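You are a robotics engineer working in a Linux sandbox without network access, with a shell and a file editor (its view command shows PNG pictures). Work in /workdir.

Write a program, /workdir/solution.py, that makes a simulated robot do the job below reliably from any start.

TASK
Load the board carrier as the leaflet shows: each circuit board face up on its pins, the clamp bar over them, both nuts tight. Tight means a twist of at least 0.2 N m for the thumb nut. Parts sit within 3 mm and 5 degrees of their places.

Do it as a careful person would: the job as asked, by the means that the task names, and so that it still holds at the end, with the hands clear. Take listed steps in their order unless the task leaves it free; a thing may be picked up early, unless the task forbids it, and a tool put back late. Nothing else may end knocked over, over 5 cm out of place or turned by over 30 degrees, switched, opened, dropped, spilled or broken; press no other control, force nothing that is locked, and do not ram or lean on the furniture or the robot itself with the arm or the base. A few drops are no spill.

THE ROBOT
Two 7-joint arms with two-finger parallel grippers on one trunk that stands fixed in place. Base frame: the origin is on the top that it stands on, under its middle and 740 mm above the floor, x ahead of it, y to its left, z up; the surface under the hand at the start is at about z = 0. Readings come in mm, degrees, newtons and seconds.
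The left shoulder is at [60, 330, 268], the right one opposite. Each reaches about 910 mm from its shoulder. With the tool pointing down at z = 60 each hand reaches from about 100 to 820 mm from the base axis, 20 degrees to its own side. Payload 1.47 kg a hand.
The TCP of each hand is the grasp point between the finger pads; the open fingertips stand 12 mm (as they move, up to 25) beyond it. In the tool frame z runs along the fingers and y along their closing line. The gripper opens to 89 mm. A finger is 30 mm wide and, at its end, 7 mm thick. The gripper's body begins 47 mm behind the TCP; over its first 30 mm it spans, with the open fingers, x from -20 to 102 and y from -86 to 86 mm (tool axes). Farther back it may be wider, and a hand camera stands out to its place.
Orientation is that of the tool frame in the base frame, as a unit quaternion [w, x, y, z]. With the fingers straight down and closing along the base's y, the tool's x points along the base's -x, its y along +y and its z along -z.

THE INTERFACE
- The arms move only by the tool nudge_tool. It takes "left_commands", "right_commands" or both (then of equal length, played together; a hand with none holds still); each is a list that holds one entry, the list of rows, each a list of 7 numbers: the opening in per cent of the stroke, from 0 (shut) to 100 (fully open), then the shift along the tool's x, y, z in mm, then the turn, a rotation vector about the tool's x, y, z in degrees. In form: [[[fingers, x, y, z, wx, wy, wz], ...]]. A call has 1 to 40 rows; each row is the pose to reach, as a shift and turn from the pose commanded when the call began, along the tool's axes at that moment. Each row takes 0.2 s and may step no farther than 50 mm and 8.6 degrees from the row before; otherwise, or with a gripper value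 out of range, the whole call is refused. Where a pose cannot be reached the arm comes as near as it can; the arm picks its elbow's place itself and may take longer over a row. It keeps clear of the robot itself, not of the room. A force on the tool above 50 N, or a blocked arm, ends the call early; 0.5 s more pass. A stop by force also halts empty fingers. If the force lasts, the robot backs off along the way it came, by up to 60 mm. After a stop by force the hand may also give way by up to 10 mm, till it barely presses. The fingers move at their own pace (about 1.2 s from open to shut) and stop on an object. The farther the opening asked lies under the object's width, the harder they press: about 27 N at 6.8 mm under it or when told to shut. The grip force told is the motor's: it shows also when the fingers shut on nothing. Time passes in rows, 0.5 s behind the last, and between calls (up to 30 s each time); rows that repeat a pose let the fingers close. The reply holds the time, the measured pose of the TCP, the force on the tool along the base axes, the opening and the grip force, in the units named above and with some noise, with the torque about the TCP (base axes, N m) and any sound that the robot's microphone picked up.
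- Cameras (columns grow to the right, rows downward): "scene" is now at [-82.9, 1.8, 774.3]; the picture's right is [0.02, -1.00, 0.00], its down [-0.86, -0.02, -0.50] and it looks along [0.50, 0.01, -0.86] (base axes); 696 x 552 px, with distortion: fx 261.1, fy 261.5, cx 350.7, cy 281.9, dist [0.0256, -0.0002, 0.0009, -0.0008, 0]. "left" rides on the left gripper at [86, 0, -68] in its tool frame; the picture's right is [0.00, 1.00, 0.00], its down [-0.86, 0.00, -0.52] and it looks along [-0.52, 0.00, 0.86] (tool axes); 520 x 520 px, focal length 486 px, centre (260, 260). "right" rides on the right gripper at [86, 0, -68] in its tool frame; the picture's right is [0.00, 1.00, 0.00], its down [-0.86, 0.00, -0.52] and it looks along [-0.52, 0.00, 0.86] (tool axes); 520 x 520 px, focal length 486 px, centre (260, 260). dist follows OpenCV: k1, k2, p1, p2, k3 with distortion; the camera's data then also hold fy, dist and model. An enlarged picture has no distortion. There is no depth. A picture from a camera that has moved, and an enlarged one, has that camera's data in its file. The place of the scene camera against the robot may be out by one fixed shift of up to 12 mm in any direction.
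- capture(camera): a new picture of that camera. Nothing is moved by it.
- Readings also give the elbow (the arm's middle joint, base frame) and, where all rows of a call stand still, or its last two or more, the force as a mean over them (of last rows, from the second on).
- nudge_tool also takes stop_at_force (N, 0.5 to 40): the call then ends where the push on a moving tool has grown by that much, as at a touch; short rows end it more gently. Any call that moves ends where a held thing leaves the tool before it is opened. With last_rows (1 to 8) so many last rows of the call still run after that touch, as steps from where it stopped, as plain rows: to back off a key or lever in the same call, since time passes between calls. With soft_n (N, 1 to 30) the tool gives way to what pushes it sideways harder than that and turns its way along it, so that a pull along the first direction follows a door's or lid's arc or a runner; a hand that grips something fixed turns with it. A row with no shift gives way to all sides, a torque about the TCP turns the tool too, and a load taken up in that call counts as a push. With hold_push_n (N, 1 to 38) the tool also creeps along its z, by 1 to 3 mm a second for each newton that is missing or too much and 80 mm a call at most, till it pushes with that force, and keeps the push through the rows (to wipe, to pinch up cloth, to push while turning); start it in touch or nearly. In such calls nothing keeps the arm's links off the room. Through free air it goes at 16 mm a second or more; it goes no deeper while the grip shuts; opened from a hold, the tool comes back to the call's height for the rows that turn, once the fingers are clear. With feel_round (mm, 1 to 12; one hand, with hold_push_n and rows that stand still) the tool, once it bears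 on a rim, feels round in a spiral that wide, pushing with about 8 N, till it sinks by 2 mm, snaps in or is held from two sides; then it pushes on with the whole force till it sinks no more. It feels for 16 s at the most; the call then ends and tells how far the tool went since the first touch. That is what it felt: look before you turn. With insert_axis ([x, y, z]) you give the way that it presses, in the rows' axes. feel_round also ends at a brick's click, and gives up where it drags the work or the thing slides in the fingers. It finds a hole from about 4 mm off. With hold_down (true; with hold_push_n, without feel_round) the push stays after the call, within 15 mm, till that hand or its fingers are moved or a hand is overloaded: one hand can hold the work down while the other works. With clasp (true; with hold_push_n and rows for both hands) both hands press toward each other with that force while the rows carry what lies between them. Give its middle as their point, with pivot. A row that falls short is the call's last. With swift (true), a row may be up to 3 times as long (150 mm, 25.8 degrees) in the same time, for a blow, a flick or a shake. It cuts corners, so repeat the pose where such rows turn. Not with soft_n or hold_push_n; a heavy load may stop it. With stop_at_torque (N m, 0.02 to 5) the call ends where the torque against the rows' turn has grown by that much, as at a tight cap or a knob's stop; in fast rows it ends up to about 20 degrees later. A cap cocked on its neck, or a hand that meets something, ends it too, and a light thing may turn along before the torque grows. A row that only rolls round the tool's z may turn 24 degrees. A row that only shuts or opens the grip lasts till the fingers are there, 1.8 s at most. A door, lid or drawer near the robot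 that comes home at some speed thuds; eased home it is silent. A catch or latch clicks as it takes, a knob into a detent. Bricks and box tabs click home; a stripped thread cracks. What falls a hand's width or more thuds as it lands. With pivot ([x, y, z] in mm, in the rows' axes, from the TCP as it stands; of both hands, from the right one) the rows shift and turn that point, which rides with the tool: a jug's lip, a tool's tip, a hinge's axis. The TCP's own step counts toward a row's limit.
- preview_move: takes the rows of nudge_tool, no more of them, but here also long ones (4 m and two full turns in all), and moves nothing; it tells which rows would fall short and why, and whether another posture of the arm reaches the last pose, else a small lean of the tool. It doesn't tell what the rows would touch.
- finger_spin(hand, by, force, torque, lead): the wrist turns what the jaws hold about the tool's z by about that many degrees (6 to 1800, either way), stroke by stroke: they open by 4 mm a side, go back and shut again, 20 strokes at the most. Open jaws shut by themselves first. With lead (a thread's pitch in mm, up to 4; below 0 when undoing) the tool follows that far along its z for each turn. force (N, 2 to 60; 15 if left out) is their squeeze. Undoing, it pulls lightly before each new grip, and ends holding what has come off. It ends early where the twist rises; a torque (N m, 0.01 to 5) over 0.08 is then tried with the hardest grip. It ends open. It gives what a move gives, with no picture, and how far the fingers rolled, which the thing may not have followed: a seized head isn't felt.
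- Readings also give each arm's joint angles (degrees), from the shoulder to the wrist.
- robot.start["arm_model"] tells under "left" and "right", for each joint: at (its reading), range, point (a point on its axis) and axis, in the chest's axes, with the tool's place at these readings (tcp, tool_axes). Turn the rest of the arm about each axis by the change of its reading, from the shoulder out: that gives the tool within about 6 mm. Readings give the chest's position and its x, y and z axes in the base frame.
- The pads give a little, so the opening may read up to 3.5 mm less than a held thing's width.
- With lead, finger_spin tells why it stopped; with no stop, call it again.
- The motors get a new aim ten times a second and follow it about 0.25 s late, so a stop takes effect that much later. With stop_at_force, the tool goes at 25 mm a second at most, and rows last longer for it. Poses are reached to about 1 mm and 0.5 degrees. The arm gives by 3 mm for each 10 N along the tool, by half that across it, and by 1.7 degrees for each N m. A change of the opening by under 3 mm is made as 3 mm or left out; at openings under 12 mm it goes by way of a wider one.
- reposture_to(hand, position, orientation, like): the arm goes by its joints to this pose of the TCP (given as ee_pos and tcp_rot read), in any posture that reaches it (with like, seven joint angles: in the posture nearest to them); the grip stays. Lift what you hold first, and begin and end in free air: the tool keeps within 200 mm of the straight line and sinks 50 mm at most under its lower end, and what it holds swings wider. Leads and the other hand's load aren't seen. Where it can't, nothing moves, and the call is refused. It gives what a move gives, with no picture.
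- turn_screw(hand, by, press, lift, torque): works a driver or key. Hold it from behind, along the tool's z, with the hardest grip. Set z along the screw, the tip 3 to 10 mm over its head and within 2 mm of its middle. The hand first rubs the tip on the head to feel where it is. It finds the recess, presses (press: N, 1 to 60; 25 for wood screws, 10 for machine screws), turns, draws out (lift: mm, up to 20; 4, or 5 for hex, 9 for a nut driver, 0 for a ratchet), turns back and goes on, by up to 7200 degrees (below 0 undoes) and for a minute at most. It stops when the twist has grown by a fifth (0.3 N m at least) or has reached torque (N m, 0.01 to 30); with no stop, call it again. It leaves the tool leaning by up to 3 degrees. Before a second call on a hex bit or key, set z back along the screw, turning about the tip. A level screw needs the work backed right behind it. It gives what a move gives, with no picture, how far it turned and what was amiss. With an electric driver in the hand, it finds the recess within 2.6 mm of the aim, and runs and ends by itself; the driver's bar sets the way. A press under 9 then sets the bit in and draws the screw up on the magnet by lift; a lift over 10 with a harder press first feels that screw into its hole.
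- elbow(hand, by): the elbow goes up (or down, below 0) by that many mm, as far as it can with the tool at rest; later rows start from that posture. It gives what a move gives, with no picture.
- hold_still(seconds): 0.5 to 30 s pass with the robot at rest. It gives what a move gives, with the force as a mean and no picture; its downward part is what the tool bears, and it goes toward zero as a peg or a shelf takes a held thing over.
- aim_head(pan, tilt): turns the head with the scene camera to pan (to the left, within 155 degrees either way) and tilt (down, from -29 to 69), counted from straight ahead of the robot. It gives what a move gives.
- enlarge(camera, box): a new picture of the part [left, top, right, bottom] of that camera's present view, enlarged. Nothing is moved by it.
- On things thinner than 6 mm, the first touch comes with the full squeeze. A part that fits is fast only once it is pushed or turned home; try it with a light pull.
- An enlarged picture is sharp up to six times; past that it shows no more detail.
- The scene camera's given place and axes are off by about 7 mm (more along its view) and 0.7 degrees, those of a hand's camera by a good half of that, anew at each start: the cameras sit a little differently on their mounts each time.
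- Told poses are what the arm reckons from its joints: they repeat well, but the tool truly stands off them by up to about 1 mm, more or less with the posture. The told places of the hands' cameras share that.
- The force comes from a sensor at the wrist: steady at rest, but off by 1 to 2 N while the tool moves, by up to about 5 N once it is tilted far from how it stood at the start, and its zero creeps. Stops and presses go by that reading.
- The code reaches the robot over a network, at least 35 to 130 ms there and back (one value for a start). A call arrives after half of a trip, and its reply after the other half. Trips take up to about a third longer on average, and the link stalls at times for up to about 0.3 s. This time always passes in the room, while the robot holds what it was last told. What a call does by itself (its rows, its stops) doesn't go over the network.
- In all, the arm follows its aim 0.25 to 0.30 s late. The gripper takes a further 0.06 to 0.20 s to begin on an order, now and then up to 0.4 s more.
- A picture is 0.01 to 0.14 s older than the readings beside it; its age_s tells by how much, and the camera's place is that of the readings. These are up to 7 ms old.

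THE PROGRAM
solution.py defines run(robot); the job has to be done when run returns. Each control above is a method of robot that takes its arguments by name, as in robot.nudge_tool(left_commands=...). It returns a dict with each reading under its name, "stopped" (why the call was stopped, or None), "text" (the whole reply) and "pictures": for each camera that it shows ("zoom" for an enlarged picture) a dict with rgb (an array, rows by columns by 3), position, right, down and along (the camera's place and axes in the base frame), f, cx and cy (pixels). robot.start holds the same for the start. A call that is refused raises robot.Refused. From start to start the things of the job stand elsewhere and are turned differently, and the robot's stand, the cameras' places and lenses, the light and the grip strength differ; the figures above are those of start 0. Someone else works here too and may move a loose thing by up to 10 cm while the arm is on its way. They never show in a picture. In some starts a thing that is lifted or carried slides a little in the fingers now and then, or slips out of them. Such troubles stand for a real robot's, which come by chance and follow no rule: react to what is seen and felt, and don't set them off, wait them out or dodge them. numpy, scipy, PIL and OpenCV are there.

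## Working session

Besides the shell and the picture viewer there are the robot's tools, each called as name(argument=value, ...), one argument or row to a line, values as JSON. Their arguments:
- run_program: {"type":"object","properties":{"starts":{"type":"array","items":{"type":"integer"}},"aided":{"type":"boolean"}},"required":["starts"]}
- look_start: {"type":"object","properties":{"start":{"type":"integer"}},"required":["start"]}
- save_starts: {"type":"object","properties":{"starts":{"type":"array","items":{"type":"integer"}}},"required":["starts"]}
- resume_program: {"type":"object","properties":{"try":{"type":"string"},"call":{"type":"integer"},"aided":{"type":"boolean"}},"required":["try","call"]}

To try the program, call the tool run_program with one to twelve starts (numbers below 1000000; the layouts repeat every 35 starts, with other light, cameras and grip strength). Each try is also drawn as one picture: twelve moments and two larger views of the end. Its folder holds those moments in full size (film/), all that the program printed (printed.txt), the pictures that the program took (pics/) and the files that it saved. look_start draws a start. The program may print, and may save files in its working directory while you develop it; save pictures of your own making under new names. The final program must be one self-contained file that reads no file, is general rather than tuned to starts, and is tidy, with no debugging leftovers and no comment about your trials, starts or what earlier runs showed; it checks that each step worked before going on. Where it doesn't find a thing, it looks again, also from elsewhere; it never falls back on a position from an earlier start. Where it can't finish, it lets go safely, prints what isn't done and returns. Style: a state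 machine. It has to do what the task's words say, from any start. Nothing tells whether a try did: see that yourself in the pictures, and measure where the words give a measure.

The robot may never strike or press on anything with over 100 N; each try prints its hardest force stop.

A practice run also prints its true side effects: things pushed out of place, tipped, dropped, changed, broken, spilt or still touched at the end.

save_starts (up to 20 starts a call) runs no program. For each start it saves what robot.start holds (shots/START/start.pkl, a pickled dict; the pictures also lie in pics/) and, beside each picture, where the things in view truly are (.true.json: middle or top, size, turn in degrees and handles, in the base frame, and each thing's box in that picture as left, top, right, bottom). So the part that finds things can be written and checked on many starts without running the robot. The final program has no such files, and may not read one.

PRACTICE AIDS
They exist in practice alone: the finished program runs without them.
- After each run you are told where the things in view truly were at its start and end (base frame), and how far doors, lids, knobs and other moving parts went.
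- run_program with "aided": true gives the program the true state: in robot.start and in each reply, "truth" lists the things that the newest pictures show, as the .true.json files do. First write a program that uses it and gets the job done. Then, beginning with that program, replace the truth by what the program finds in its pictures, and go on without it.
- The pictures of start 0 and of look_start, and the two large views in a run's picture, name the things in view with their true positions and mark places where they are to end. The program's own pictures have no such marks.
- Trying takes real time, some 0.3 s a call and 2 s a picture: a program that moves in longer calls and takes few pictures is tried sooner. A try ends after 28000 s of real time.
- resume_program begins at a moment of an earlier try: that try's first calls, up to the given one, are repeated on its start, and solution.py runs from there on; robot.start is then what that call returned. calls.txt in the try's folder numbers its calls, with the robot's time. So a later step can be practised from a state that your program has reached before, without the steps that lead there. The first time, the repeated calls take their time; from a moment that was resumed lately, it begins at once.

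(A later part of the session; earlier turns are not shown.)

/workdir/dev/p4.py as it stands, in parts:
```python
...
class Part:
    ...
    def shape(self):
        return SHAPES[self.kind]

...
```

run_program(
  starts=[37,6],
)

```text
start 37: the program ran to its end; ended at 768 s after 497 calls; force stops 0; side effects: none; picture: runs/019_start37/film.png
truly, at the start (base frame, mm): board carrier middle [292.0, -9.0, 20.0], turned -92.0 degrees; narrow circuit board middle [332.0, 302.0, 16.0], turned -90.0 degrees; large circuit board middle [186.0, -331.0, 16.0], turned -59.0 degrees; small circuit board middle [236.0, 302.0, 16.0], turned -90.0 degrees; square circuit board middle [332.0, 218.0, 16.0], turned -90.0 degrees; square circuit board middle [269.0, -282.0, 16.0], turned 121.0 degrees; narrow circuit board middle [229.0, -403.0, 16.0], turned 121.0 degrees; large circuit board middle [236.0, 218.0, 16.0], turned 90.0 degrees; small circuit board middle [312.0, -354.0, 16.0], turned 121.0 degrees; clamp bar middle [472.0, -96.0, 6.0], turned 89.0 degrees; thumb nut middle [348.0, 413.0, 9.0], turned 153.0 degrees; thumb nut middle [441.0, -294.0, 9.0], turned 113.0 degrees; leaflet middle [615.0, -39.0, 133.0], turned -91.0 degrees; board rest middle [284.0, 260.0, 8.0], turned -90.0 degrees; board rest middle [249.0, -343.0, 8.0], turned -59.0 degrees
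truly, at the end (base frame, mm): board carrier middle [292.0, -9.0, 20.0], turned -92.0 degrees; narrow circuit board middle [340.0, 98.0, 22.0], turned -92.0 degrees; large circuit board middle [337.0, 28.0, 22.0], turned -92.0 degrees; small circuit board middle [324.0, -41.0, 22.0], turned -92.0 degrees; square circuit board middle [322.0, -112.0, 22.0], turned -92.0 degrees; square circuit board middle [262.0, 93.0, 22.0], turned 88.0 degrees; narrow circuit board middle [249.0, 23.0, 22.0], turned 88.0 degrees; large circuit board middle [247.0, -47.0, 22.0], turned 88.0 degrees; small circuit board middle [256.0, -117.0, 22.0], turned 88.0 degrees; clamp bar middle [292.0, -10.0, 29.0], turned 88.0 degrees; thumb nut middle [296.0, 137.0, 44.0], turned -147.0 degrees; thumb nut middle [287.0, -155.0, 43.0], turned 154.0 degrees
insert: the small board on pad 3 isn't seen in the hand
insert: the small board on pad 3 isn't seen in the hand
insert: the small board on pad 3 doesn't go down
insert: the small board on pad 3 doesn't go down
insert: the small board on pad 3 doesn't go down
insert: the small board on pad 3 doesn't go down
verify: the carrier isn't where it was
approach: the clamp bar isn't where it was
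The carrier is loaded.

start 6: the program ran to its end; ended at 669 s after 467 calls; force stops 0; side effects: none; picture: runs/019_start6/film.png
truly, at the start (base frame, mm): board carrier middle [263.0, 35.0, 20.0], turned 146.0 degrees; narrow circuit board middle [410.0, 352.0, 16.0], turned -112.0 degrees; large circuit board middle [276.0, -205.0, 16.0], turned -94.0 degrees; small circuit board middle [321.0, 389.0, 16.0], turned -112.0 degrees; square circuit board middle [378.0, 275.0, 16.0], turned -112.0 degrees; square circuit board middle [371.0, -212.0, 16.0], turned 86.0 degrees; narrow circuit board middle [269.0, -288.0, 16.0], turned 86.0 degrees; large circuit board middle [289.0, 311.0, 16.0], turned 68.0 degrees; small circuit board middle [365.0, -296.0, 16.0], turned 86.0 degrees; clamp bar middle [489.0, -78.0, 6.0], turned 87.0 degrees; thumb nut middle [134.0, 236.0, 9.0], turned -3.0 degrees; thumb nut middle [291.0, -395.0, 9.0], turned 40.0 degrees; board rest middle [320.0, -250.0, 8.0], turned -94.0 degrees; leaflet middle [636.0, 28.0, 133.0], turned -90.0 degrees; board rest middle [349.0, 332.0, 8.0], turned -112.0 degrees
truly, at the end (base frame, mm): board carrier middle [263.0, 35.0, 20.0], turned 146.0 degrees; narrow circuit board middle [329.0, -62.0, 22.0], turned 146.0 degrees; large circuit board middle [271.0, -24.0, 22.0], turned 146.0 degrees; small circuit board middle [219.0, 25.0, 22.0], turned 147.0 degrees; square circuit board middle [160.0, 64.0, 22.0], turned 146.0 degrees; square circuit board middle [365.0, 6.0, 22.0], turned -34.0 degrees; narrow circuit board middle [313.0, 54.0, 22.0], turned -34.0 degrees; large circuit board middle [255.0, 93.0, 22.0], turned -34.0 degrees; small circuit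 board middle [191.0, 124.0, 22.0], turned -34.0 degrees; clamp bar middle [263.0, 35.0, 29.0], turned 146.0 degrees; thumb nut middle [134.0, 236.0, 9.0], turned -3.0 degrees; thumb nut middle [291.0, -395.0, 9.0], turned 40.0 degrees
grasp: the small board on pad 3 has been moved
grasp: the small board on pad 3 has been moved
approach: reposture_to was refused: it found no way there; nothing moved
insert: the small board on pad 3 isn't seen in the hand
put_back: reposture_to was refused: it found no way there; nothing moved
insert: the square board on pad 5 isn't seen in the hand
insert: the square board on pad 5 isn't seen in the hand
approach: the large board on pad 7 isn't where it was
approach: the large board on pad 7 isn't where it was
approach: reposture_to was refused: it found no way there; nothing moved
approach: reposture_to was refused: it found no way there; nothing moved
grasp: the large board on pad 7 has been moved
insert: the small board on pad 8 isn't seen in the hand
insert: the small board on pad 8 isn't seen in the hand
insert: the clamp bar doesn't go down
insert: the clamp bar doesn't go down
verify: the carrier isn't where it was
approach: the carrier isn't where it was
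approach: the clamp bar isn't where it was
approach: the carrier isn't where it was
approach: the carrier isn't where it was
approach: the carrier isn't where it was
Not done: the clamp bar isn't in place; the first nut isn't in place; the second nut isn't in place
```

```bash
cd /workdir; ls runs | tail -3
```

```text
018_start37
019_start37
019_start6
```

```bash
cd /workdir; ls -la --time-style=full-iso runs/019_start37/job000.pkl runs/019_start6/job000.pkl runs/019_start37/log.txt runs/019_start6/log.txt; grep -v "^   \(go\|roll\|grip\|move\)" runs/019_start37/log.txt | sed -n 18,200p | cut -c1-170
```

```text
-rw-r--r-- 1 agent agent  5528 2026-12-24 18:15:04.132214310 +0000 runs/019_start37/job000.pkl
-rw-r--r-- 1 agent agent 67137 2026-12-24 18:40:00.585849015 +0000 runs/019_start37/log.txt
-rw-r--r-- 1 agent agent  5528 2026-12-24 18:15:04.131897110 +0000 runs/019_start6/job000.pkl
-rw-r--r-- 1 agent agent 73199 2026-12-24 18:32:09.440928207 +0000 runs/019_start6/log.txt
STATE CHOOSE  t=46 call 32
STATE APPROACH narrow board on pad 1 t=46 call 32
   pick [(1.6, 'left', -90, 0), (2.6, 'right', -90, 0), (2.7, 'right', 90, 0), (7.6, 'left', 90, 0)]
   fit narrow v013_left [331.76 302.2   16.45] yaw -89.92 tilt 0.13 score 0.96 seen 1.00
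STATE GRASP narrow board on pad 1 t=61 call 36
   fit between v014_left [331.6  302.32  16.63] yaw -89.87 tilt 0.38 score 0.87 seen 1.00
STATE CARRY narrow board on pad 1 t=70 call 42
STATE INSERT narrow board on pad 1 t=72 call 44
   fit held v015_left [309.79  99.73  83.11] yaw -91.84 tilt 0.17 score 0.96 seen 0.78
   slid [-0.14 -0.41  0.45 -0.18 -0.16  0.14]
   fit carrier v015_left [292.4   -9.09  11.13] yaw -91.74 tilt 0.10 score 0.93 seen 0.28
   height 0.276361588349733
STATE VERIFY narrow board on pad 1 t=79 call 49
   fit carrier v016_left [292.32  -9.09  11.03] yaw -91.80 tilt 0.02 score 0.92 seen 0.26
   fit placed v016_left [339.34  98.54  22.6 ] yaw -91.86 tilt 0.32 score 0.99 seen 1.00
   placed 0.3938704020863591 0.32149504663471745 -0.03595694879918199
STATE CHOOSE narrow board on pad 1 t=79 call 50
STATE APPROACH large board on pad 2 t=79 call 50
   pick [(8.7, 'left', -90, -15), (11.7, 'left', -90, 0)]
   fit large v017_left [ 186.35 -331.11   16.87] yaw -59.31 tilt 0.25 score 1.00 seen 1.00
STATE GRASP large board on pad 2 t=85 call 54
   fit between v018_left [ 186.27 -330.97   17.05] yaw -59.28 tilt 0.24 score 1.00 seen 1.00
STATE CARRY large board on pad 2 t=94 call 60
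STATE INSERT large board on pad 2 t=98 call 62
   fit held v019_left [324.12  28.96  88.86] yaw -91.22 tilt 1.88 score 0.99 seen 0.81
   slid [-0.2   0.35  0.69 -0.1  -1.96  0.48]
   fit carrier v019_left [292.65  -9.22  10.8 ] yaw -91.69 tilt 0.16 score 0.91 seen 0.41
   height 0.6588293202736892
STATE VERIFY large board on pad 2 t=105 call 67
   fit carrier v020_left [292.6   -9.06  10.9 ] yaw -91.70 tilt 0.14 score 0.90 seen 0.33
   fit placed v020_left [337.14  28.39  22.57] yaw -91.82 tilt 0.12 score 0.99 seen 1.00
   placed 0.6385176840780676 0.17014746651758614 0.06877144460198181
STATE CHOOSE large board on pad 2 t=105 call 68
STATE APPROACH small board on pad 3 t=105 call 68
   pick [(2.6, 'right', -90, 0)]
   fit small v021_right [235.69 301.61  16.85] yaw -90.24 tilt 0.21 score 0.95 seen 1.00
STATE GRASP small board on pad 3 t=113 call 74
   fit between v022_right [235.43 301.75  16.58] yaw -90.16 tilt 0.36 score 0.86 seen 1.00
STATE CARRY small board on pad 3 t=122 call 80
STATE INSERT small board on pad 3 t=125 call 82
   fit held v023_right [287.96 -38.79  76.95] yaw -88.27 tilt 6.11 score 0.52 seen 0.86
   slid [-1.3  -6.42 -5.38 -4.9  -3.68  3.19]
insert: the small board on pad 3 isn't seen in the hand
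STATE RECOVER small board on pad 3 t=125 call 83
STATE CARRY small board on pad 3 t=126 call 84
STATE INSERT small board on pad 3 t=128 call 86
   fit held v024_right [286.12 -38.21  74.34] yaw -89.56 tilt 7.14 score 0.43 seen 0.89
   slid [-1.52 -8.97 -8.19 -6.63 -2.81  1.9 ]
insert: the small board on pad 3 isn't seen in the hand
STATE RECOVER small board on pad 3 t=128 call 87
STATE PUT_BACK small board on pad 3 t=129 call 88
   height -0.10035378225797587
STATE SURVEY small board on pad 3 t=139 call 94
   fit carrier v027_scene [292.28  -9.06  10.91] yaw -91.75 tilt 0.01 score 1.00 seen 1.00
STATE LOCATE small board on pad 3 t=143 call 100
   review narrow board on pad 1 1.0 1.0 (np.float64(0.3701319605213221), np.float64(0.1564581063162978))
   review large board on pad 2 1.0 1.0 (np.float64(0.4751140011008241), np.float64(0.042773788107836136))
   narrow [([230.0, -404.0, 121.0], 1.0, 1.0), ([343.0, 99.0, -92.0], 1.0, 1.0), ([304.0, -360.0, 121.0], 0.66, 1.0)]
   large [([236.0, 218.0, 90.0], 1.0, 1.0), ([340.0, 28.0, -92.0], 1.0, 1.0), ([226.0, -396.0, 121.0], 0.71, 1.0)]
   small [([313.0, -355.0, 121.0], 1.0, 1.0), ([236.0, 302.0, -90.0], 1.0, 1.0), ([240.0, -398.0, 121.0], 0.79, 1.0), ([277.0, -278.0, 31.0], 0.74, 1.0)]
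   square [([270.0, -282.0, 121.0], 1.0, 1.0), ([332.0, 218.0, -90.0], 1.0, 1.0), ([309.0, -348.0, 121.0], 0.67, 1.0)]
   bar [([474.0, -96.0, 89.0], 1.0, 1.0), ([474.0, -80.0, 89.0], 0.84, 1.0), ([474.0, -114.0, 89.0], 0.83, 1.0)]
   nut [([442.0, -294.0, 0.0], 1.0, 1.0), ([348.0, 413.0, -0.0], 1.0, 1.0)]
STATE CHOOSE small board on pad 3 t=143 call 100
STATE APPROACH small board on pad 3 t=143 call 100
   pick [(7.2, 'left', -90, -15), (7.4, 'right', -90, -15), (8.7, 'right', 90, 15), (10.3, 'right', -90, 0)]
   fit small v029_left [235.55 301.69  16.35] yaw -89.94 tilt 0.14 score 0.95 seen 1.00
STATE GRASP small board on pad 3 t=156 call 104
   fit between v030_left [235.34 301.66  16.51] yaw -89.80 tilt 0.32 score 0.85 seen 1.00
STATE CARRY small board on pad 3 t=165 call 110
STATE INSERT small board on pad 3 t=169 call 112
   fit held v031_left [310.81 -39.66  89.31] yaw -91.48 tilt 1.72 score 0.78 seen 0.74
   slid [-0.49  0.21  0.57 -0.42 -1.7   0.19]
   fit carrier v031_left [292.74  -8.94  11.19] yaw -91.66 tilt 0.19 score 0.98 seen 0.48
   height 4.815583950291707
insert: the small board on pad 3 doesn't go down
STATE RECOVER small board on pad 3 t=173 call 115
STATE CARRY small board on pad 3 t=175 call 116
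STATE INSERT small board on pad 3 t=177 call 118
   fit held v032_left [310.4  -42.47  88.47] yaw -91.59 tilt 0.13 score 0.80 seen 0.74
   slid [ 0.26 -0.62 -0.02  0.01  0.09 -0.11]
   fit carrier v032_left [292.35  -9.08  11.04] yaw -91.68 tilt 0.20 score 0.97 seen 0.47
   height 8.126892724249878
insert: the small board on pad 3 doesn't go down
STATE RECOVER small board on pad 3 t=180 call 121
STATE PUT_BACK small board on pad 3 t=182 call 122
   height 0.6045143926095484
STATE SURVEY small board on pad 3 t=192 call 128
   fit carrier v035_scene [292.28  -9.1   10.92] yaw -91.76 tilt 0.01 score 1.00 seen 1.00
STATE LOCATE small board on pad 3 t=194 call 133
   review narrow board on pad 1 1.0 1.0 (np.float64(0.40519381950777134), np.float64(0.16618807153518303))
   review large board on pad 2 1.0 1.0 (np.float64(0.4633231493841078), np.float64(0.06311146704446302))
   narrow [([230.0, -404.0, 121.0], 1.0, 1.0), ([343.0, 99.0, -92.0], 1.0, 1.0), ([304.0, -360.0, 121.0], 0.66, 1.0)]
   large [([236.0, 218.0, 90.0], 1.0, 1.0), ([340.0, 28.0, -92.0], 1.0, 1.0), ([226.0, -396.0, 121.0], 0.68, 1.0)]
   small [([313.0, -355.0, 121.0], 1.0, 1.0), ([236.0, 301.0, -90.0], 1.0, 1.0), ([240.0, -398.0, 121.0], 0.79, 1.0), ([277.0, -278.0, 31.0], 0.73, 1.0)]
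   square [([270.0, -282.0, 121.0], 1.0, 1.0), ([332.0, 218.0, -90.0], 1.0, 1.0), ([309.0, -348.0, 121.0], 0.68, 1.0)]
   bar [([474.0, -96.0, 89.0], 1.0, 1.0), ([474.0, -113.0, 89.0], 0.84, 1.0), ([475.0, -80.0, 89.0], 0.84, 1.0)]
   nut [([442.0, -294.0, 0.0], 1.0, 1.0), ([348.0, 413.0, -0.0], 1.0, 1.0)]
STATE CHOOSE small board on pad 3 t=194 call 133
STATE APPROACH small board on pad 3 t=194 call 133
   pick [(7.7, 'right', -90, -15), (8.9, 'right', 90, 15), (10.6, 'right', -90, 0), (12.9, 'left', 90, 15)]
   fit small v037_right [235.66 300.71  16.87] yaw -90.33 tilt 0.09 score 0.96 seen 1.00
STATE GRASP small board on pad 3 t=209 call 138
   fit between v038_right [235.33 300.85  16.99] yaw -90.30 tilt 0.37 score 0.96 seen 1.00
STATE CARRY small board on pad 3 t=218 call 144
STATE INSERT small board on pad 3 t=221 call 146
   fit held v039_right [309.23 -41.82  87.79] yaw -94.36 tilt 1.03 score 0.83 seen 0.77
   slid [ 1.28 -1.93 -0.47 -0.75 -0.77 -2.77]
   fit carrier v039_right [292.24  -9.    11.06] yaw -91.92 tilt 0.12 score 0.97 seen 0.47
   height 7.10405054912372
insert: the small board on pad 3 doesn't go down
STATE RECOVER small board on pad 3 t=225 call 149
STATE CARRY small board on pad 3 t=226 call 150
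STATE INSERT small board on pad 3 t=228 call 152
   fit held v040_right [310.4  -42.06  88.52] yaw -92.07 tilt 0.09 score 0.82 seen 0.78
   slid [ 0.15  0.39 -0.05  0.03 -0.05 -0.13]
   fit carrier v040_right [292.33  -9.12  11.06] yaw -91.93 tilt 0.13 score 0.98 seen 0.49
   height 7.062318761559986
insert: the small board on pad 3 doesn't go down
STATE RECOVER small board on pad 3 t=232 call 155
STATE PUT_BACK small board on pad 3 t=233 call 156
   height -0.5578045940302339
STATE SURVEY small board on pad 3 t=243 call 162
   fit carrier v043_scene [292.22  -9.11  11.02] yaw -91.75 tilt 0.00 score 1.00 seen 1.00
STATE LOCATE small board on pad 3 t=246 call 168
   review narrow board on pad 1 1.0 1.0 (np.float64(0.43571055301850153), np.float64(0.14826003712212882))
   review large board on pad 2 1.0 1.0 (np.float64(0.5212451699000593), np.float64(0.04826445799868643))
   narrow [([230.0, -404.0, 121.0], 1.0, 1.0), ([343.0, 99.0, -92.0], 1.0, 1.0), ([304.0, -360.0, 120.0], 0.66, 1.0), ([228.0, 302.0, -87.0], 0.66, 1.0)]
   large [([236.0, 218.0, 90.0], 1.0, 1.0), ([340.0, 28.0, -92.0], 1.0, 1.0), ([226.0, -397.0, 121.0], 0.67, 1.0)]
   small [([313.0, -355.0, 121.0], 1.0, 1.0), ([238.0, 302.0, -87.0], 1.0, 1.0), ([240.0, -398.0, 121.0], 0.79, 1.0), ([277.0, -278.0, 31.0], 0.71, 1.0)]
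   square [([270.0, -282.0, 121.0], 1.0, 1.0), ([332.0, 218.0, -90.0], 1.0, 1.0), ([309.0, -348.0, 121.0], 0.67, 1.0)]
   bar [([474.0, -96.0, 89.0], 1.0, 1.0), ([475.0, -80.0, 89.0], 0.84, 1.0), ([474.0, -113.0, 89.0], 0.83, 1.0)]
   nut [([442.0, -294.0, 0.0], 1.0, 1.0), ([348.0, 413.0, -0.0], 1.0, 1.0)]
STATE CHOOSE small board on pad 3 t=246 call 168
STATE APPROACH small board on pad 3 t=246 call 168
   pick [(8.1, 'right', 90, 15), (10.3, 'right', -90, 0), (12.9, 'left', 90, 15), (15.1, 'left', -90, -15)]
   fit small v045_right [238.37 302.3   17.28] yaw -87.21 tilt 0.52 score 1.00 seen 1.00
STATE GRASP small board on pad 3 t=261 call 173
   fit between v046_right [238.77 302.34  16.57] yaw -87.12 tilt 0.10 score 1.00 seen 1.00
STATE CARRY small board on pad 3 t=270 call 179
STATE INSERT small board on pad 3 t=273 call 181
   fit held v047_right [369.2  -42.78  72.26] yaw -92.02 tilt 0.72 score 0.93 seen 0.76
   slid [ 0.01  0.24 -0.51 -0.29  0.58 -0.17]
   fit carrier v047_right [292.29  -8.54  11.29] yaw -92.03 tilt 0.10 score 0.99 seen 0.31
   height 0.15783049331960441
STATE VERIFY small board on pad 3 t=280 call 186
   fit carrier v048_right [292.61  -8.85  11.1 ] yaw -92.05 tilt 0.05 score 0.99 seen 0.35
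   fit placed v048_right [324.43 -41.08  22.94] yaw -92.02 tilt 0.45 score 1.00 seen 1.00
   placed 0.25315253462402515 0.448222210852584 0.23627006843315712
STATE CHOOSE small board on pad 3 t=280 call 187
STATE APPROACH square board on pad 4 t=280 call 187
   pick [(1.5, 'left', -90, 0), (2.2, 'right', -90, 0), (2.6, 'right', 90, 0), (3.8, 'left', 90, 0)]
   fit square v049_left [331.55 217.99  16.24] yaw -89.92 tilt 0.21 score 1.00 seen 1.00
STATE GRASP square board on pad 4 t=289 call 192
   fit between v050_left [331.25 218.14  16.6 ] yaw -89.82 tilt 0.14 score 1.00 seen 1.00
STATE CARRY square board on pad 4 t=297 call 198
STATE INSERT square board on pad 4 t=300 call 200
   fit held v051_left [ 291.08 -109.48   84.07] yaw -92.05 tilt 2.55 score 0.70 seen 0.81
   slid [-0.22 -0.93  1.42  0.18 -2.63 -0.16]
   fit carrier v051_left [292.16  -9.06  11.08] yaw -91.58 tilt 0.10 score 0.97 seen 0.26
   height 0.507866396785861
STATE VERIFY square board on pad 4 t=307 call 205
   fit carrier v052_left [291.49  -9.09  10.86] yaw -91.59 tilt 0.17 score 0.92 seen 0.27
   fit placed v052_left [ 321.43 -111.35   22.34] yaw -91.48 tilt 0.26 score 0.96 seen 1.00
   placed 0.479638492771914 0.28268865237165036 -0.12053418018746243
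STATE CHOOSE square board on pad 4 t=307 call 206
STATE APPROACH square board on pad 5 t=307 call 206
   pick [(2.4, 'left', 90, 0), (3.9, 'left', -90, 0)]
   fit square v053_left [ 268.98 -282.09   16.94] yaw 120.74 tilt 0.47 score 0.92 seen 1.00
STATE GRASP square board on pad 5 t=311 call 210
   fit between v054_left [ 268.73 -281.96   16.76] yaw 120.69 tilt 0.19 score 1.00 seen 1.00
STATE CARRY square board on pad 5 t=320 call 216
STATE INSERT square board on pad 5 t=325 call 219
   fit held v055_left [232.13  93.86  83.17] yaw 88.75 tilt 1.76 score 0.79 seen 0.82
   slid [ 0.41 -0.12  0.33 -0.2   1.85  0.12]
   fit carrier v055_left [292.34  -8.98  11.16] yaw -91.74 tilt 0.13 score 0.96 seen 0.29
   height 0.23647011124897688
STATE VERIFY square board on pad 5 t=332 call 224
   fit carrier v056_left [292.44  -9.3   11.05] yaw -91.80 tilt 0.09 score 0.96 seen 0.23
   fit placed v056_left [262.47  92.55  22.5 ] yaw 88.19 tilt 0.61 score 0.99 seen 1.00
   placed 0.24994818092792753 0.6125609301570676 -0.15250221132372843
STATE CHOOSE square board on pad 5 t=332 call 225
STATE APPROACH narrow board on pad 6 t=332 call 225
```

View /workdir/runs/019_start37/film.png

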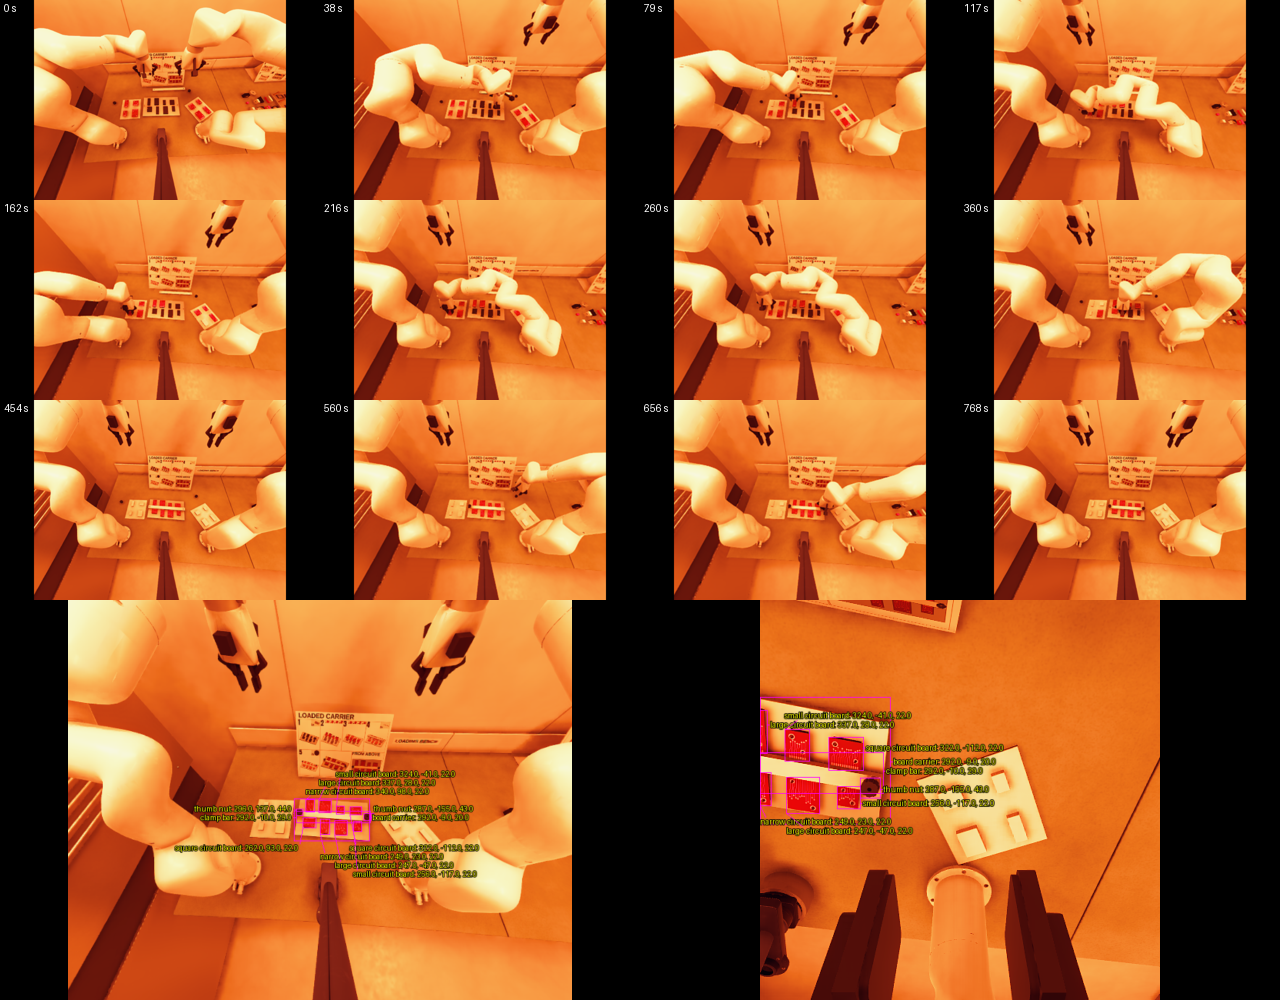

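```bash
cd /workdir; cat > dev/mont.py <<'EOF'
import sys,cv2,numpy as np
fs=sys.argv[2:]; n=int(sys.argv[1])
ims=[cv2.imread(f) for f in fs]
s=min(780,1560//n)
ims=[cv2.putText(cv2.resize(i,(s,int(s*i.shape[0]/i.shape[1])),interpolation=cv2.INTER_AREA),f.split('/')[-1],(5,20),0,0.6,(255,255,255),2) for i,f in zip(ims,fs)]
h=max(i.shape[0] for i in ims); ims=[np.pad(i,((0,h-i.shape[0]),(0,0),(0,0))) for i in ims]
while len(ims)%n: ims.append(ims[0]*0)
cv2.imwrite('/workdir/m0.png',np.vstack([np.hstack(ims[i:i+n]) for i in range(0,len(ims),n)]))
EOF
R=runs/019_start37; python dev/mont.py 3 $R/v022_right_between.jpg $R/v023_right_held.jpg $R/v031_left_held.jpg $R/v039_right_held.jpg $R/v047_right_held.jpg $R/v051_left_held.jpg
```

```text
(no output)
```

View /workdir/m0.png

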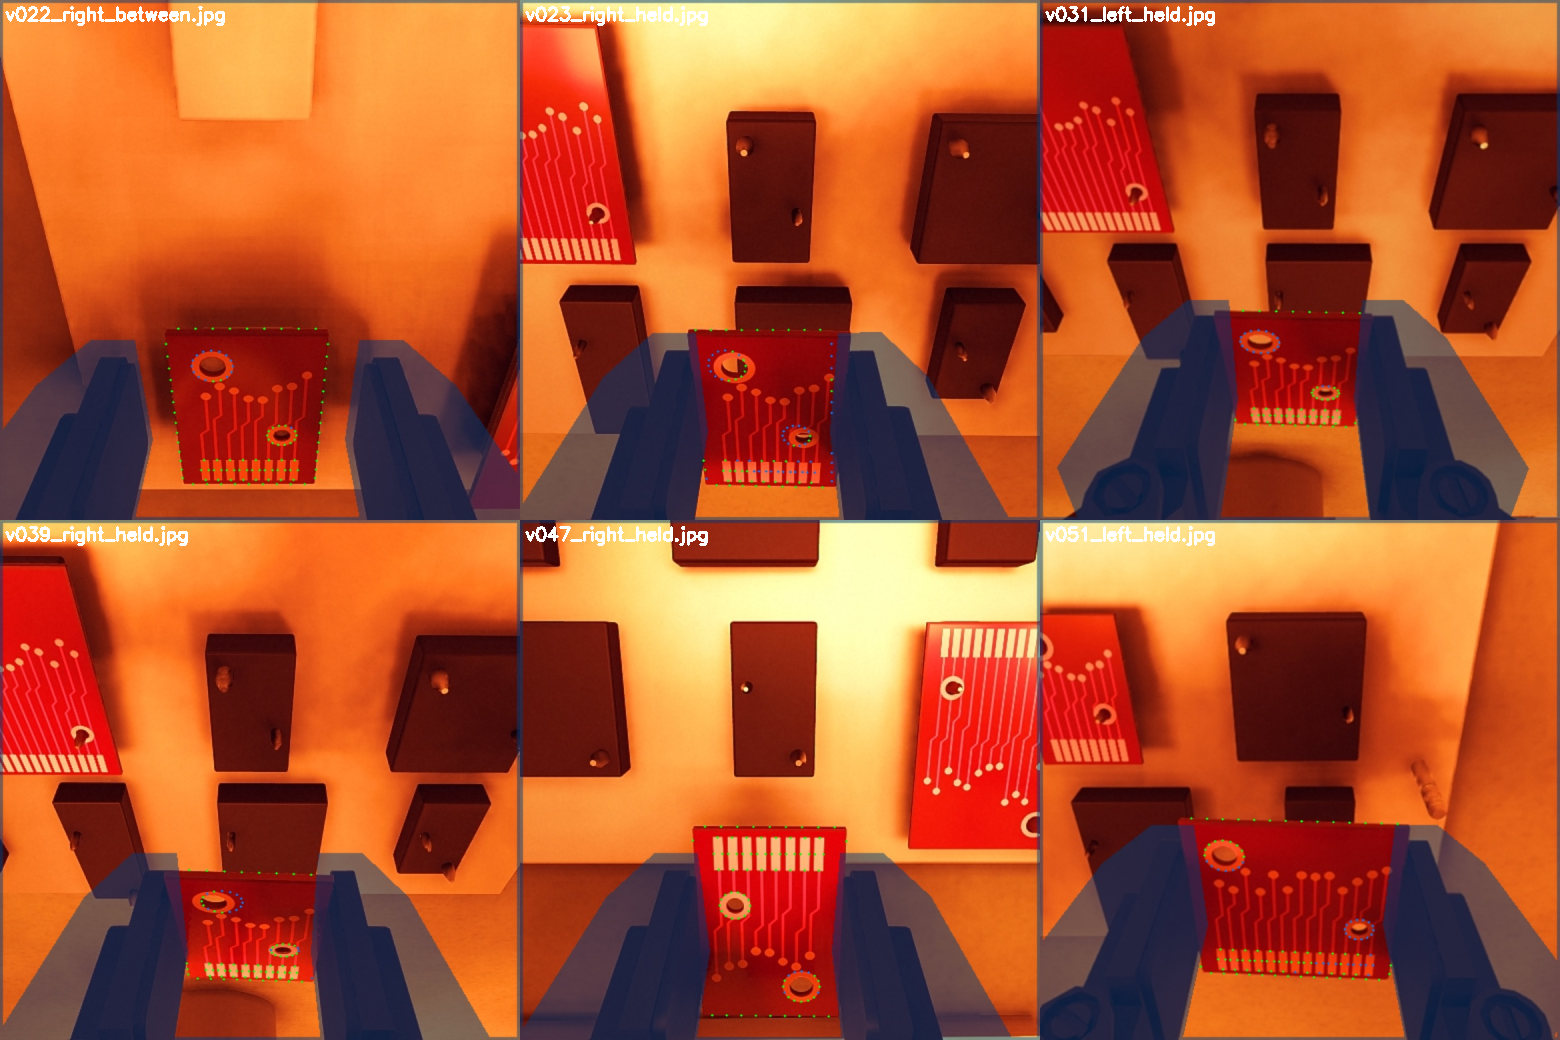

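```bash
cd /workdir; grep -v "^   \(go\|roll\|grip\|move\)" runs/019_start37/log.txt | awk '/STATE CHOOSE small board on pad 8/{f=1} f' | grep -v "review\|^   \(narrow\|large\|small\|square\) " | cut -c1-190
```

```text
STATE CHOOSE small board on pad 8 t=414 call 280
STATE SURVEY clamp bar t=414 call 280
   fit carrier v071_scene [292.32  -9.18  11.27] yaw -91.77 tilt 0.08 score 0.99 seen 1.00
STATE LOCATE clamp bar t=416 call 285
   bar [([474.0, -96.0, 89.0], 1.0, 1.0), ([475.0, -80.0, 89.0], 0.84, 1.0), ([474.0, -114.0, 89.0], 0.82, 1.0)]
   nut [([442.0, -294.0, 0.0], 1.0, 1.0), ([348.0, 413.0, 0.0], 1.0, 1.0)]
STATE CHOOSE clamp bar t=416 call 285
STATE APPROACH clamp bar t=416 call 285
   pick [(3.7, 'right', 180, 0), (4.3, 'right', 0, 0), (5.1, 'left', 180, 0), (7.9, 'left', 0, 0)]
   fit bar v073_right [472.45 -97.12   9.75] yaw 88.86 tilt 0.32 score 1.00 seen 0.58
STATE GRASP clamp bar t=422 call 289
   fit between v074_right [472.75 -97.13  11.14] yaw 88.81 tilt 0.16 score 1.00 seen 0.29
STATE CARRY clamp bar t=431 call 295
STATE INSERT clamp bar t=434 call 297
   fit held v075_right [291.54 -39.46  96.67] yaw 88.28 tilt 0.33 score 1.00 seen 0.17
   slid [ 0.01  0.04  1.93  0.   -0.08 -0.09]
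   fit carrier v075_right [292.38  -9.3   11.19] yaw -92.07 tilt 0.06 score 0.93 seen 0.17
   height 1.4863410752561705
STATE VERIFY clamp bar t=443 call 302
   fit carrier v076_right [292.16  -9.33  11.32] yaw -92.03 tilt 0.05 score 0.52 seen 0.58
verify: the carrier isn't where it was
STATE RECOVER clamp bar t=443 call 303
STATE SURVEY clamp bar t=443 call 303
   fit carrier v079_scene [292.4   -9.14  11.19] yaw -91.79 tilt 0.07 score 0.87 seen 1.00
STATE LOCATE clamp bar t=445 call 308
   bar [([303.0, -14.0, 88.0], 0.87, 1.0), ([304.0, 25.0, 88.0], 0.7, 1.0), ([301.0, -88.0, 88.0], 0.64, 1.0)]
   nut [([442.0, -294.0, 0.0], 1.0, 1.0), ([348.0, 413.0, -0.0], 1.0, 1.0)]
STATE CHOOSE clamp bar t=445 call 308
STATE APPROACH clamp bar t=445 call 308
   pick [(2.0, 'left', 0, 0), (3.6, 'left', 180, 0), (4.6, 'right', 0, 0), (10.8, 'right', 180, 0)]
   fit missed v081_left [293.47  -5.49   3.05] yaw 91.06 tilt 2.66 score 0.17 seen 0.62
approach: the clamp bar isn't where it was
STATE RECOVER clamp bar t=451 call 312
STATE SURVEY clamp bar t=452 call 313
   fit carrier v084_scene [292.38  -9.25  11.23] yaw -91.78 tilt 0.08 score 0.87 seen 1.00
STATE LOCATE clamp bar t=454 call 318
   bar [([303.0, -14.0, 88.0], 0.87, 1.0), ([304.0, 25.0, 88.0], 0.7, 1.0), ([301.0, -88.0, 88.0], 0.64, 1.0)]
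   nut [([442.0, -294.0, 0.0], 1.0, 1.0), ([348.0, 413.0, 0.0], 1.0, 1.0)]
STATE CHOOSE clamp bar t=454 call 318
STATE HUNT clamp bar t=454 call 318
   fit bar v086_right [294.59 -11.51  30.57] yaw 87.88 tilt 0.06 score 0.92 seen 0.90
STATE APPROACH clamp bar t=462 call 322
   pick [(3.7, 'right', 0, 0), (4.1, 'left', 180, 0), (9.7, 'right', 180, 0), (11.2, 'left', 0, 0)]
   fit bar v087_right [292.51  -8.25  32.23] yaw 87.91 tilt 0.01 score 0.91 seen 0.55
   fit carrier v087_right [292.44  -8.38  10.94] yaw -91.90 tilt 0.12 score 0.56 seen 0.47
   fit placed v087_right [292.51  -8.25  32.24] yaw 87.91 tilt 0.01 score 0.91 seen 0.55
   placed 2.3068828467232363 0.1841560275755426 -2.3022122166856533
STATE VERIFY clamp bar t=470 call 326
   fit carrier v088_right [292.44  -8.38  10.92] yaw -91.90 tilt 0.12 score 0.56 seen 0.47
   fit placed v088_right [292.51  -8.24  32.23] yaw 87.91 tilt 0.02 score 0.91 seen 0.55
   placed 2.295769069779727 0.18427862528722605 -2.2903885318815185
STATE CHOOSE clamp bar t=470 call 327
STATE APPROACH first nut t=470 call 327
   pick [(-1.3, 'left', 330, 0), (-0.7, 'left', 210, 0), (-0.6, 'left', 180, 0), (-0.4, 'left', 150, 0)]
   fit nut v089_left [348.32 412.8   17.6 ] yaw 0.00 tilt 0.01 score 0.90 seen 1.00
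STATE GRASP first nut t=483 call 332
   fit between v090_left [348.42 412.89  17.76] yaw -0.00 tilt 0.19 score 0.68 seen 1.00
STATE CARRY first nut t=491 call 338
STATE INSERT first nut t=494 call 340
   fit held v091_left [296.47 107.93 113.45] yaw -61.76 tilt 0.15 score 0.85 seen 0.75
   slid [-0.31  0.16  0.66 -0.07 -0.    0.  ]
   fit carrier v091_left [292.26  -9.41  11.63] yaw -91.87 tilt 0.09 score 0.88 seen 0.40
   height 5.021690182358547
STATE WIND first nut t=498 call 344
STATE VERIFY first nut t=550 call 367
   fit carrier v092_left [292.51  -9.14  12.04] yaw -91.75 tilt 0.09 score 0.80 seen 0.34
   fit placed v092_left [296.39 136.6   54.54] yaw -109.18 tilt 0.17 score 0.72 seen 1.00
   placed 1.086492008665985 0.17173471032866336 0.8931100018182647
STATE CHOOSE first nut t=550 call 368
STATE APPROACH second nut t=550 call 368
   pick [(-1.0, 'right', 300, 0), (-0.8, 'right', 270, 0), (-0.7, 'right', 240, 0), (-0.2, 'right', 150, 0)]
   fit nut v093_right [ 441.24 -293.79   18.69] yaw 0.03 tilt 0.01 score 0.80 seen 1.00
STATE GRASP second nut t=562 call 373
   fit between v094_right [ 441.38 -293.79   18.07] yaw 0.00 tilt 0.40 score 0.77 seen 1.00
STATE CARRY second nut t=570 call 379
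STATE INSERT second nut t=573 call 381
   fit held v095_right [ 313.4  -171.04  113.66] yaw 28.05 tilt 0.57 score 0.77 seen 0.72
   slid [-0.15 -0.13 -0.13 -0.37 -0.47 -0.01]
   fit carrier v095_right [292.89  -9.28  11.3 ] yaw -91.94 tilt 0.13 score 1.00 seen 0.18
   height 5.555302379696215
STATE WIND second nut t=577 call 385
   TEXT nudge_tool ['stopped in row 3 (right hand): the torque grew by the amount asked; the commanded pose is now the measured one']
   wound 2152.501699558075 0.2
STATE VERIFY second nut t=663 call 424
   fit carrier v096_right [293.04  -9.22  11.39] yaw -91.88 tilt 0.12 score 0.97 seen 0.23
   fit placed v096_right [ 287.98 -155.07   52.56] yaw 10.04 tilt 0.18 score 0.85 seen 1.00
   placed 0.5141529788692053 0.18072221557716536 -0.43143894668763494
STATE CHOOSE second nut t=663 call 425
STATE APPROACH first nut t=663 call 425
   pick [(-1.5, 'left', 0, 0), (-1.2, 'left', 330, 0), (-1.0, 'right', 90, 0), (-0.9, 'left', 300, 0)]
   fit nut v097_left [296.73 136.41  54.44] yaw -91.88 tilt 0.01 score 0.78 seen 1.00
STATE GRASP first nut t=672 call 430
   fit between v098_left [296.59 136.27  54.7 ] yaw -91.89 tilt 0.38 score 0.72 seen 1.00
STATE WIND first nut t=678 call 434
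   TEXT nudge_tool ['stopped in row 14 (left hand): the torque grew by the amount asked; the commanded pose is now the measured one']
   wound 771.5444516520125 0.39
STATE VERIFY first nut t=747 call 482
   fit carrier v099_left [292.76  -9.4   11.05] yaw -91.58 tilt 0.16 score 1.00 seen 0.27
   fit placed v099_left [296.71 137.07  52.09] yaw 97.63 tilt 0.01 score 0.83 seen 1.00
   placed 0.7713746778297216 0.012030427871317776 -0.5641644485641777
STATE CHOOSE first nut t=747 call 483
STATE APPROACH second nut t=747 call 483
   pick [(-1.2, 'right', 90, 0), (-1.2, 'right', 60, 0), (-1.0, 'left', 330, 0), (-0.9, 'right', 30, 0)]
   fit nut v100_right [ 287.9  -155.08   53.05] yaw -91.58 tilt 0.01 score 0.82 seen 1.00
STATE GRASP second nut t=756 call 488
   fit between v101_right [ 287.84 -155.03   52.76] yaw -91.58 tilt 0.25 score 0.77 seen 1.00
STATE WIND second nut t=761 call 492
   wound 6.0 0.39
STATE VERIFY second nut t=765 call 495
   fit carrier v102_right [293.2   -9.45  11.08] yaw -91.94 tilt 0.16 score 0.88 seen 0.25
   fit placed v102_right [ 288.01 -155.21   52.58] yaw -97.66 tilt 0.12 score 0.90 seen 1.00
   placed 0.31102391976912164 0.12299708823545519 -0.10252051366531845
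STATE CHOOSE second nut t=765 call 496
STATE FINISH second nut t=765 call 496
The carrier is loaded.
```

```bash
cd /workdir; awk '/STATE WIND/{n++} n>=2' runs/019_start37/log.txt | grep "roll\|STATE WIND\|wound" | sed 's/ q \[.*\]//; s/tilt//' | awk '{gsub(/  +/," "); print}' | cut -c1-125 | tail -90
```

```text
STATE WIND second nut t=577 call 385
 roll 260 [ 287.8 -154.4 71.6] 0.51 o 26.8 23.4 F [-1.6 2.8 -0.3] T [0.11 0.03 0.05] 
 roll 20 [ 287.8 -154.4 71.5] 0.67 o 26.8 23.0 F [-1.2 3. -0.5] T [0.13 0.03 0.06] 
 roll -305 [ 288.1 -154.9 70.8] 0.47 o 34.8 0.1 F [ 0. -0.1 0. ] T [ 0.01 -0.02 0.02] 
 roll 285 [ 287.6 -154.4 69.6] 0.58 o 26.8 24.6 F [-1.3 2.6 0. ] T [0.04 0. 0.03] 
 roll 20 [ 287.7 -154.5 69.6] 0.51 o 26.8 24.4 F [-1.8 2.5 0. ] T [ 0.02 -0.05 0.02] 
 roll -305 [ 288.2 -155.4 69.9] 0.72 o 34.8 0.1 F [ 0. -0.2 0.1] T [ 0.01 -0.02 0.02] 
 roll 285 [ 287.2 -155.4 68.9] 0.51 o 25.2 19.4 F [-3.4 0.1 1.4] T [0.01 0.02 0.03] 
 roll 20 [ 286.9 -155.2 68.8] 0.57 o 25.2 19.5 F [-3.9 -0.2 2. ] T [-0.05 -0.07 0.01] 
 roll -305 [ 287.7 -155.3 69. ] 0.47 o 35.2 0.0 F [ 0. -0.1 0. ] T [-0.01 -0.02 0.03] 
 roll 285 [ 287.9 -154.6 68.2] 0.58 o 26.0 26.3 F [-1.5 2.9 -0.1] T [0.05 0. 0.05] 
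 roll 20 [ 288. -154.5 68.1] 0.57 o 26.0 26.2 F [-1.5 3. 0.1] T [0.15 0.05 0.05] 
 roll -305 [ 287.9 -155.4 68.1] 0.58 o 34.8 0.1 F [-0.1 0. 0. ] T [-0.03 -0.04 0.03] 
 roll 285 [ 287.9 -154.6 67.3] 0.57 o 26.8 23.5 F [-1. 3.1 0.1] T [-0.01 0.02 0.04] 
 roll 20 [ 288. -154.6 67.3] 0.47 o 26.8 23.8 F [-1.1 2.9 0. ] T [ 0. -0.02 0.05] 
 roll -305 [ 288.1 -154.8 67.2] 0.47 o 34.8 0.1 F [0.1 0.1 0. ] T [-0.03 0. 0.02] 
 roll 285 [ 287.9 -154.5 66.1] 0.46 o 26.8 24.4 F [-1.3 3.4 -0.1] T [-0.05 -0.02 0.05] 
 roll 20 [ 288.1 -154.4 66.1] 0.51 o 26.8 24.5 F [-1.4 2.7 0. ] T [ 0.02 -0.04 0.04] 
 roll -305 [ 288.5 -155.2 66.2] 0.65 o 34.8 0.1 F [ 0.1 -0.1 -0.1] T [-0.02 -0.01 0.02] 
 roll 285 [ 287.6 -155.2 65.9] 0.57 o 25.2 19.5 F [-4.2 0.7 1.1] T [-0.02 -0.08 0.05] 
 roll 20 [ 287.4 -155. 65.9] 0.41 o 25.2 20.1 F [-4.1 1.3 0.7] T [-0.1 -0.09 0.04] 
 roll -305 [ 288.3 -155.4 65.5] 0.57 o 35.2 0.1 F [-0.1 0. 0. ] T [-0.01 -0.03 0.03] 
 roll 37 [ 288.1 -155.2 65.4] 0.36 o 24.8 24.1 F [ 0. 1.6 -0.2] T [ 0.03 0.04 -0.11] stopped in row 3 (right hand): the torqu
 roll 6 [ 288. -155.2 65.4] 0.57 o 24.8 24.3 F [ 1.4 2.2 -0.2] T [-0.12 0.08 0.23] 
 wound 2152.501699558075 0.2
STATE WIND first nut t=678 call 434
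 roll 6 [296.7 136.1 68. ] 0.16 o 26.8 23.9 F [0. 0.5 1. ] T [-0.08 0.08 0.04] 
 roll 6 [296.7 136.1 67.9] 0.16 o 26.8 23.9 F [0. 0.4 0.9] T [-0.1 0.08 0.03] 
 roll 6 [296.6 136.1 67.9] 0.11 o 26.8 23.7 F [0. 0.9 0.7] T [-0.13 0.04 0.02] 
 roll 6 [296.4 136.1 68.1] 0.11 o 26.8 24.1 F [-0.3 0.6 0.4] T [-0.13 0.03 0.02] 
 roll 6 [296.4 136.1 68.1] 0.16 o 26.8 24.2 F [0.5 0.8 0.7] T [-0.14 0.11 0.02] 
 roll 250 [297.2 136.7 67.2] 0.23 o 26.8 24.1 F [0.1 0.4 1.2] T [-0.14 0.11 -0.02] 
 roll 15 [297.1 136.6 67.2] 0.23 o 26.8 23.9 F [ 1.1 -0.5 0.3] T [ 0. 0.1 -0.04] 
 roll -305 [296.5 136.4 67.2] 0.16 o 34.8 0.0 F [0.5 0.5 0.5] T [-0.11 0.06 0. ] 
 roll 285 [296.8 136.5 66.4] 0.16 o 26.8 24.3 F [-0.8 1.4 1.8] T [-0.25 0.07 -0.07] stopped in row 14 (left hand): the torque
 roll 6 [296.8 136.5 66.3] 0.16 o 26.8 23.9 F [-0.2 1.9 2.1] T [-0.23 0.13 0.11] 
 roll 6 [296.7 136.5 66.3] 0.16 o 26.8 24.4 F [0.1 0.9 0.8] T [-0.15 0.11 0.12] 
 roll -295 [296.5 136.3 66. ] 0.36 o 34.8 0.0 F [0.6 0.4 0.4] T [-0.09 0.1 0.01] 
 roll 6 [296.5 136.4 65.9] 0.32 o 25.2 23.1 F [1.1 0.4 0.7] T [-0.13 0.29 0.1 ] 
 roll 6 [296.4 136.4 65.9] 0.32 o 25.2 23.9 F [ 1.6 -0.1 0.6] T [-0.03 0.19 0.04] 
 roll 6 [296.4 136.4 65.9] 0.32 o 25.2 23.9 F [0.4 0.4 0.4] T [-0.05 0.07 0.06] 
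 roll 6 [296.4 136.4 65.9] 0.32 o 25.2 23.6 F [-0.3 1.3 2. ] T [-0.23 0.02 0.1 ] 
 roll 6 [296.4 136.4 65.9] 0.32 o 25.2 23.2 F [0.5 0.7 0.7] T [0. 0.12 0.08] 
 roll 6 [296.4 136.4 65.9] 0.26 o 25.2 23.2 F [ 1.8 -0.5 0.7] T [-0.06 0.09 0.07] 
 roll 6 [296.3 136.5 65.9] 0.34 o 25.2 23.0 F [0.6 0.3 0.6] T [-0.22 0.04 0.12] 
 roll 6 [296.3 136.5 65.9] 0.34 o 25.2 23.2 F [ 1.6 -0.2 0.6] T [0. 0.12 0.06] 
 roll 6 [296.3 136.6 65.9] 0.26 o 25.2 22.9 F [1.6 0.2 0.6] T [-0.05 0.12 0.11] 
 roll 6 [296.2 136.6 65.9] 0.26 o 25.2 23.5 F [ 0.9 -0.1 0.2] T [-0.07 0.1 0.11] 
 roll 6 [296.2 136.6 66. ] 0.32 o 25.2 23.1 F [1.4 0.1 0.7] T [-0.14 0.12 0.1 ] 
 roll 6 [296.2 136.6 65.9] 0.26 o 25.2 22.8 F [1.4 0.7 0.4] T [-0.16 0.15 0.13] 
 roll 6 [296.2 136.6 65.9] 0.26 o 25.2 23.2 F [1.4 1.4 0.6] T [-0.42 0.22 0.13] 
 roll 6 [296.2 136.6 65.9] 0.11 o 25.2 22.6 F [0.6 1.1 0.7] T [-0.4 0.1 0.12] 
 roll 6 [296.2 136.6 65.9] 0.16 o 25.2 22.8 F [ 1.1 -0.4 0.9] T [-0.12 0.18 0.13] 
 roll 6 [296.2 136.7 65.9] 0.16 o 25.2 22.9 F [1. 0.1 1.3] T [-0.12 0.1 0.15] 
 roll 6 [296.2 136.7 65.9] 0.16 o 25.2 22.8 F [ 1.1 -0.4 0.5] T [-0.04 0.14 0.18] 
 roll 6 [296.2 136.7 65.9] 0.16 o 25.2 22.5 F [ 1.4 -0.4 0.6] T [-0.07 0.12 0.17] 
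 roll 6 [296.2 136.7 65.8] 0.11 o 25.2 22.6 F [ 2. -0.3 0.3] T [-0.08 0.25 0.15] 
 roll 6 [296.2 136.7 65.8] 0.23 o 25.2 22.6 F [ 1.2 -0.3 0.7] T [-0.03 0.07 0.11] 
 roll 6 [296.2 136.7 65.8] 0.23 o 25.2 23.5 F [1.3 0.1 1. ] T [-0.1 0.16 0.14] 
 roll 6 [296.2 136.7 65.8] 0.23 o 25.2 22.7 F [ 1. -0.1 1. ] T [-0.01 0.13 0.21] 
 roll 6 [296.2 136.8 65.8] 0.23 o 25.2 22.9 F [1.8 0.1 0.5] T [-0.1 0.21 0.23] 
 roll 6 [296.2 136.7 65.7] 0.11 o 25.2 22.2 F [1. 0.2 0.3] T [-0.16 0.22 0.29] 
 roll 6 [296.2 136.8 65.7] 0.11 o 25.2 22.4 F [ 1.1 -0.8 0.7] T [ 0.13 -0.02 0.18] 
 roll 6 [296.3 136.8 65.7] 0.11 o 25.2 23.4 F [0.9 0.9 0.1] T [-0.13 0.18 0.28] 
 roll 6 [296.3 136.8 65.7] 0.11 o 25.2 23.1 F [ 1.2 -0.5 0.8] T [-0.14 0.15 0.28] 
 roll 6 [296.3 136.8 65.7] 0.11 o 25.2 23.1 F [-0.1 0.4 0. ] T [-0.15 0.13 0.26] 
 roll 6 [296.3 136.8 65.7] 0.16 o 25.2 23.2 F [0.8 0.8 0.9] T [-0.23 0.03 0.3 ] 
 roll 6 [296.3 136.8 65.7] 0.00 o 25.2 22.9 F [0.8 0.4 0.6] T [-0.15 0.19 0.4 ] 
 wound 771.5444516520125 0.39
STATE WIND second nut t=761 call 492
 roll 6 [ 287.8 -155. 66.5] 0.00 o 25.2 24.0 F [ 0.2 -0.4 0.6] T [-0.1 0.05 0.42] 
 wound 6.0 0.39
```

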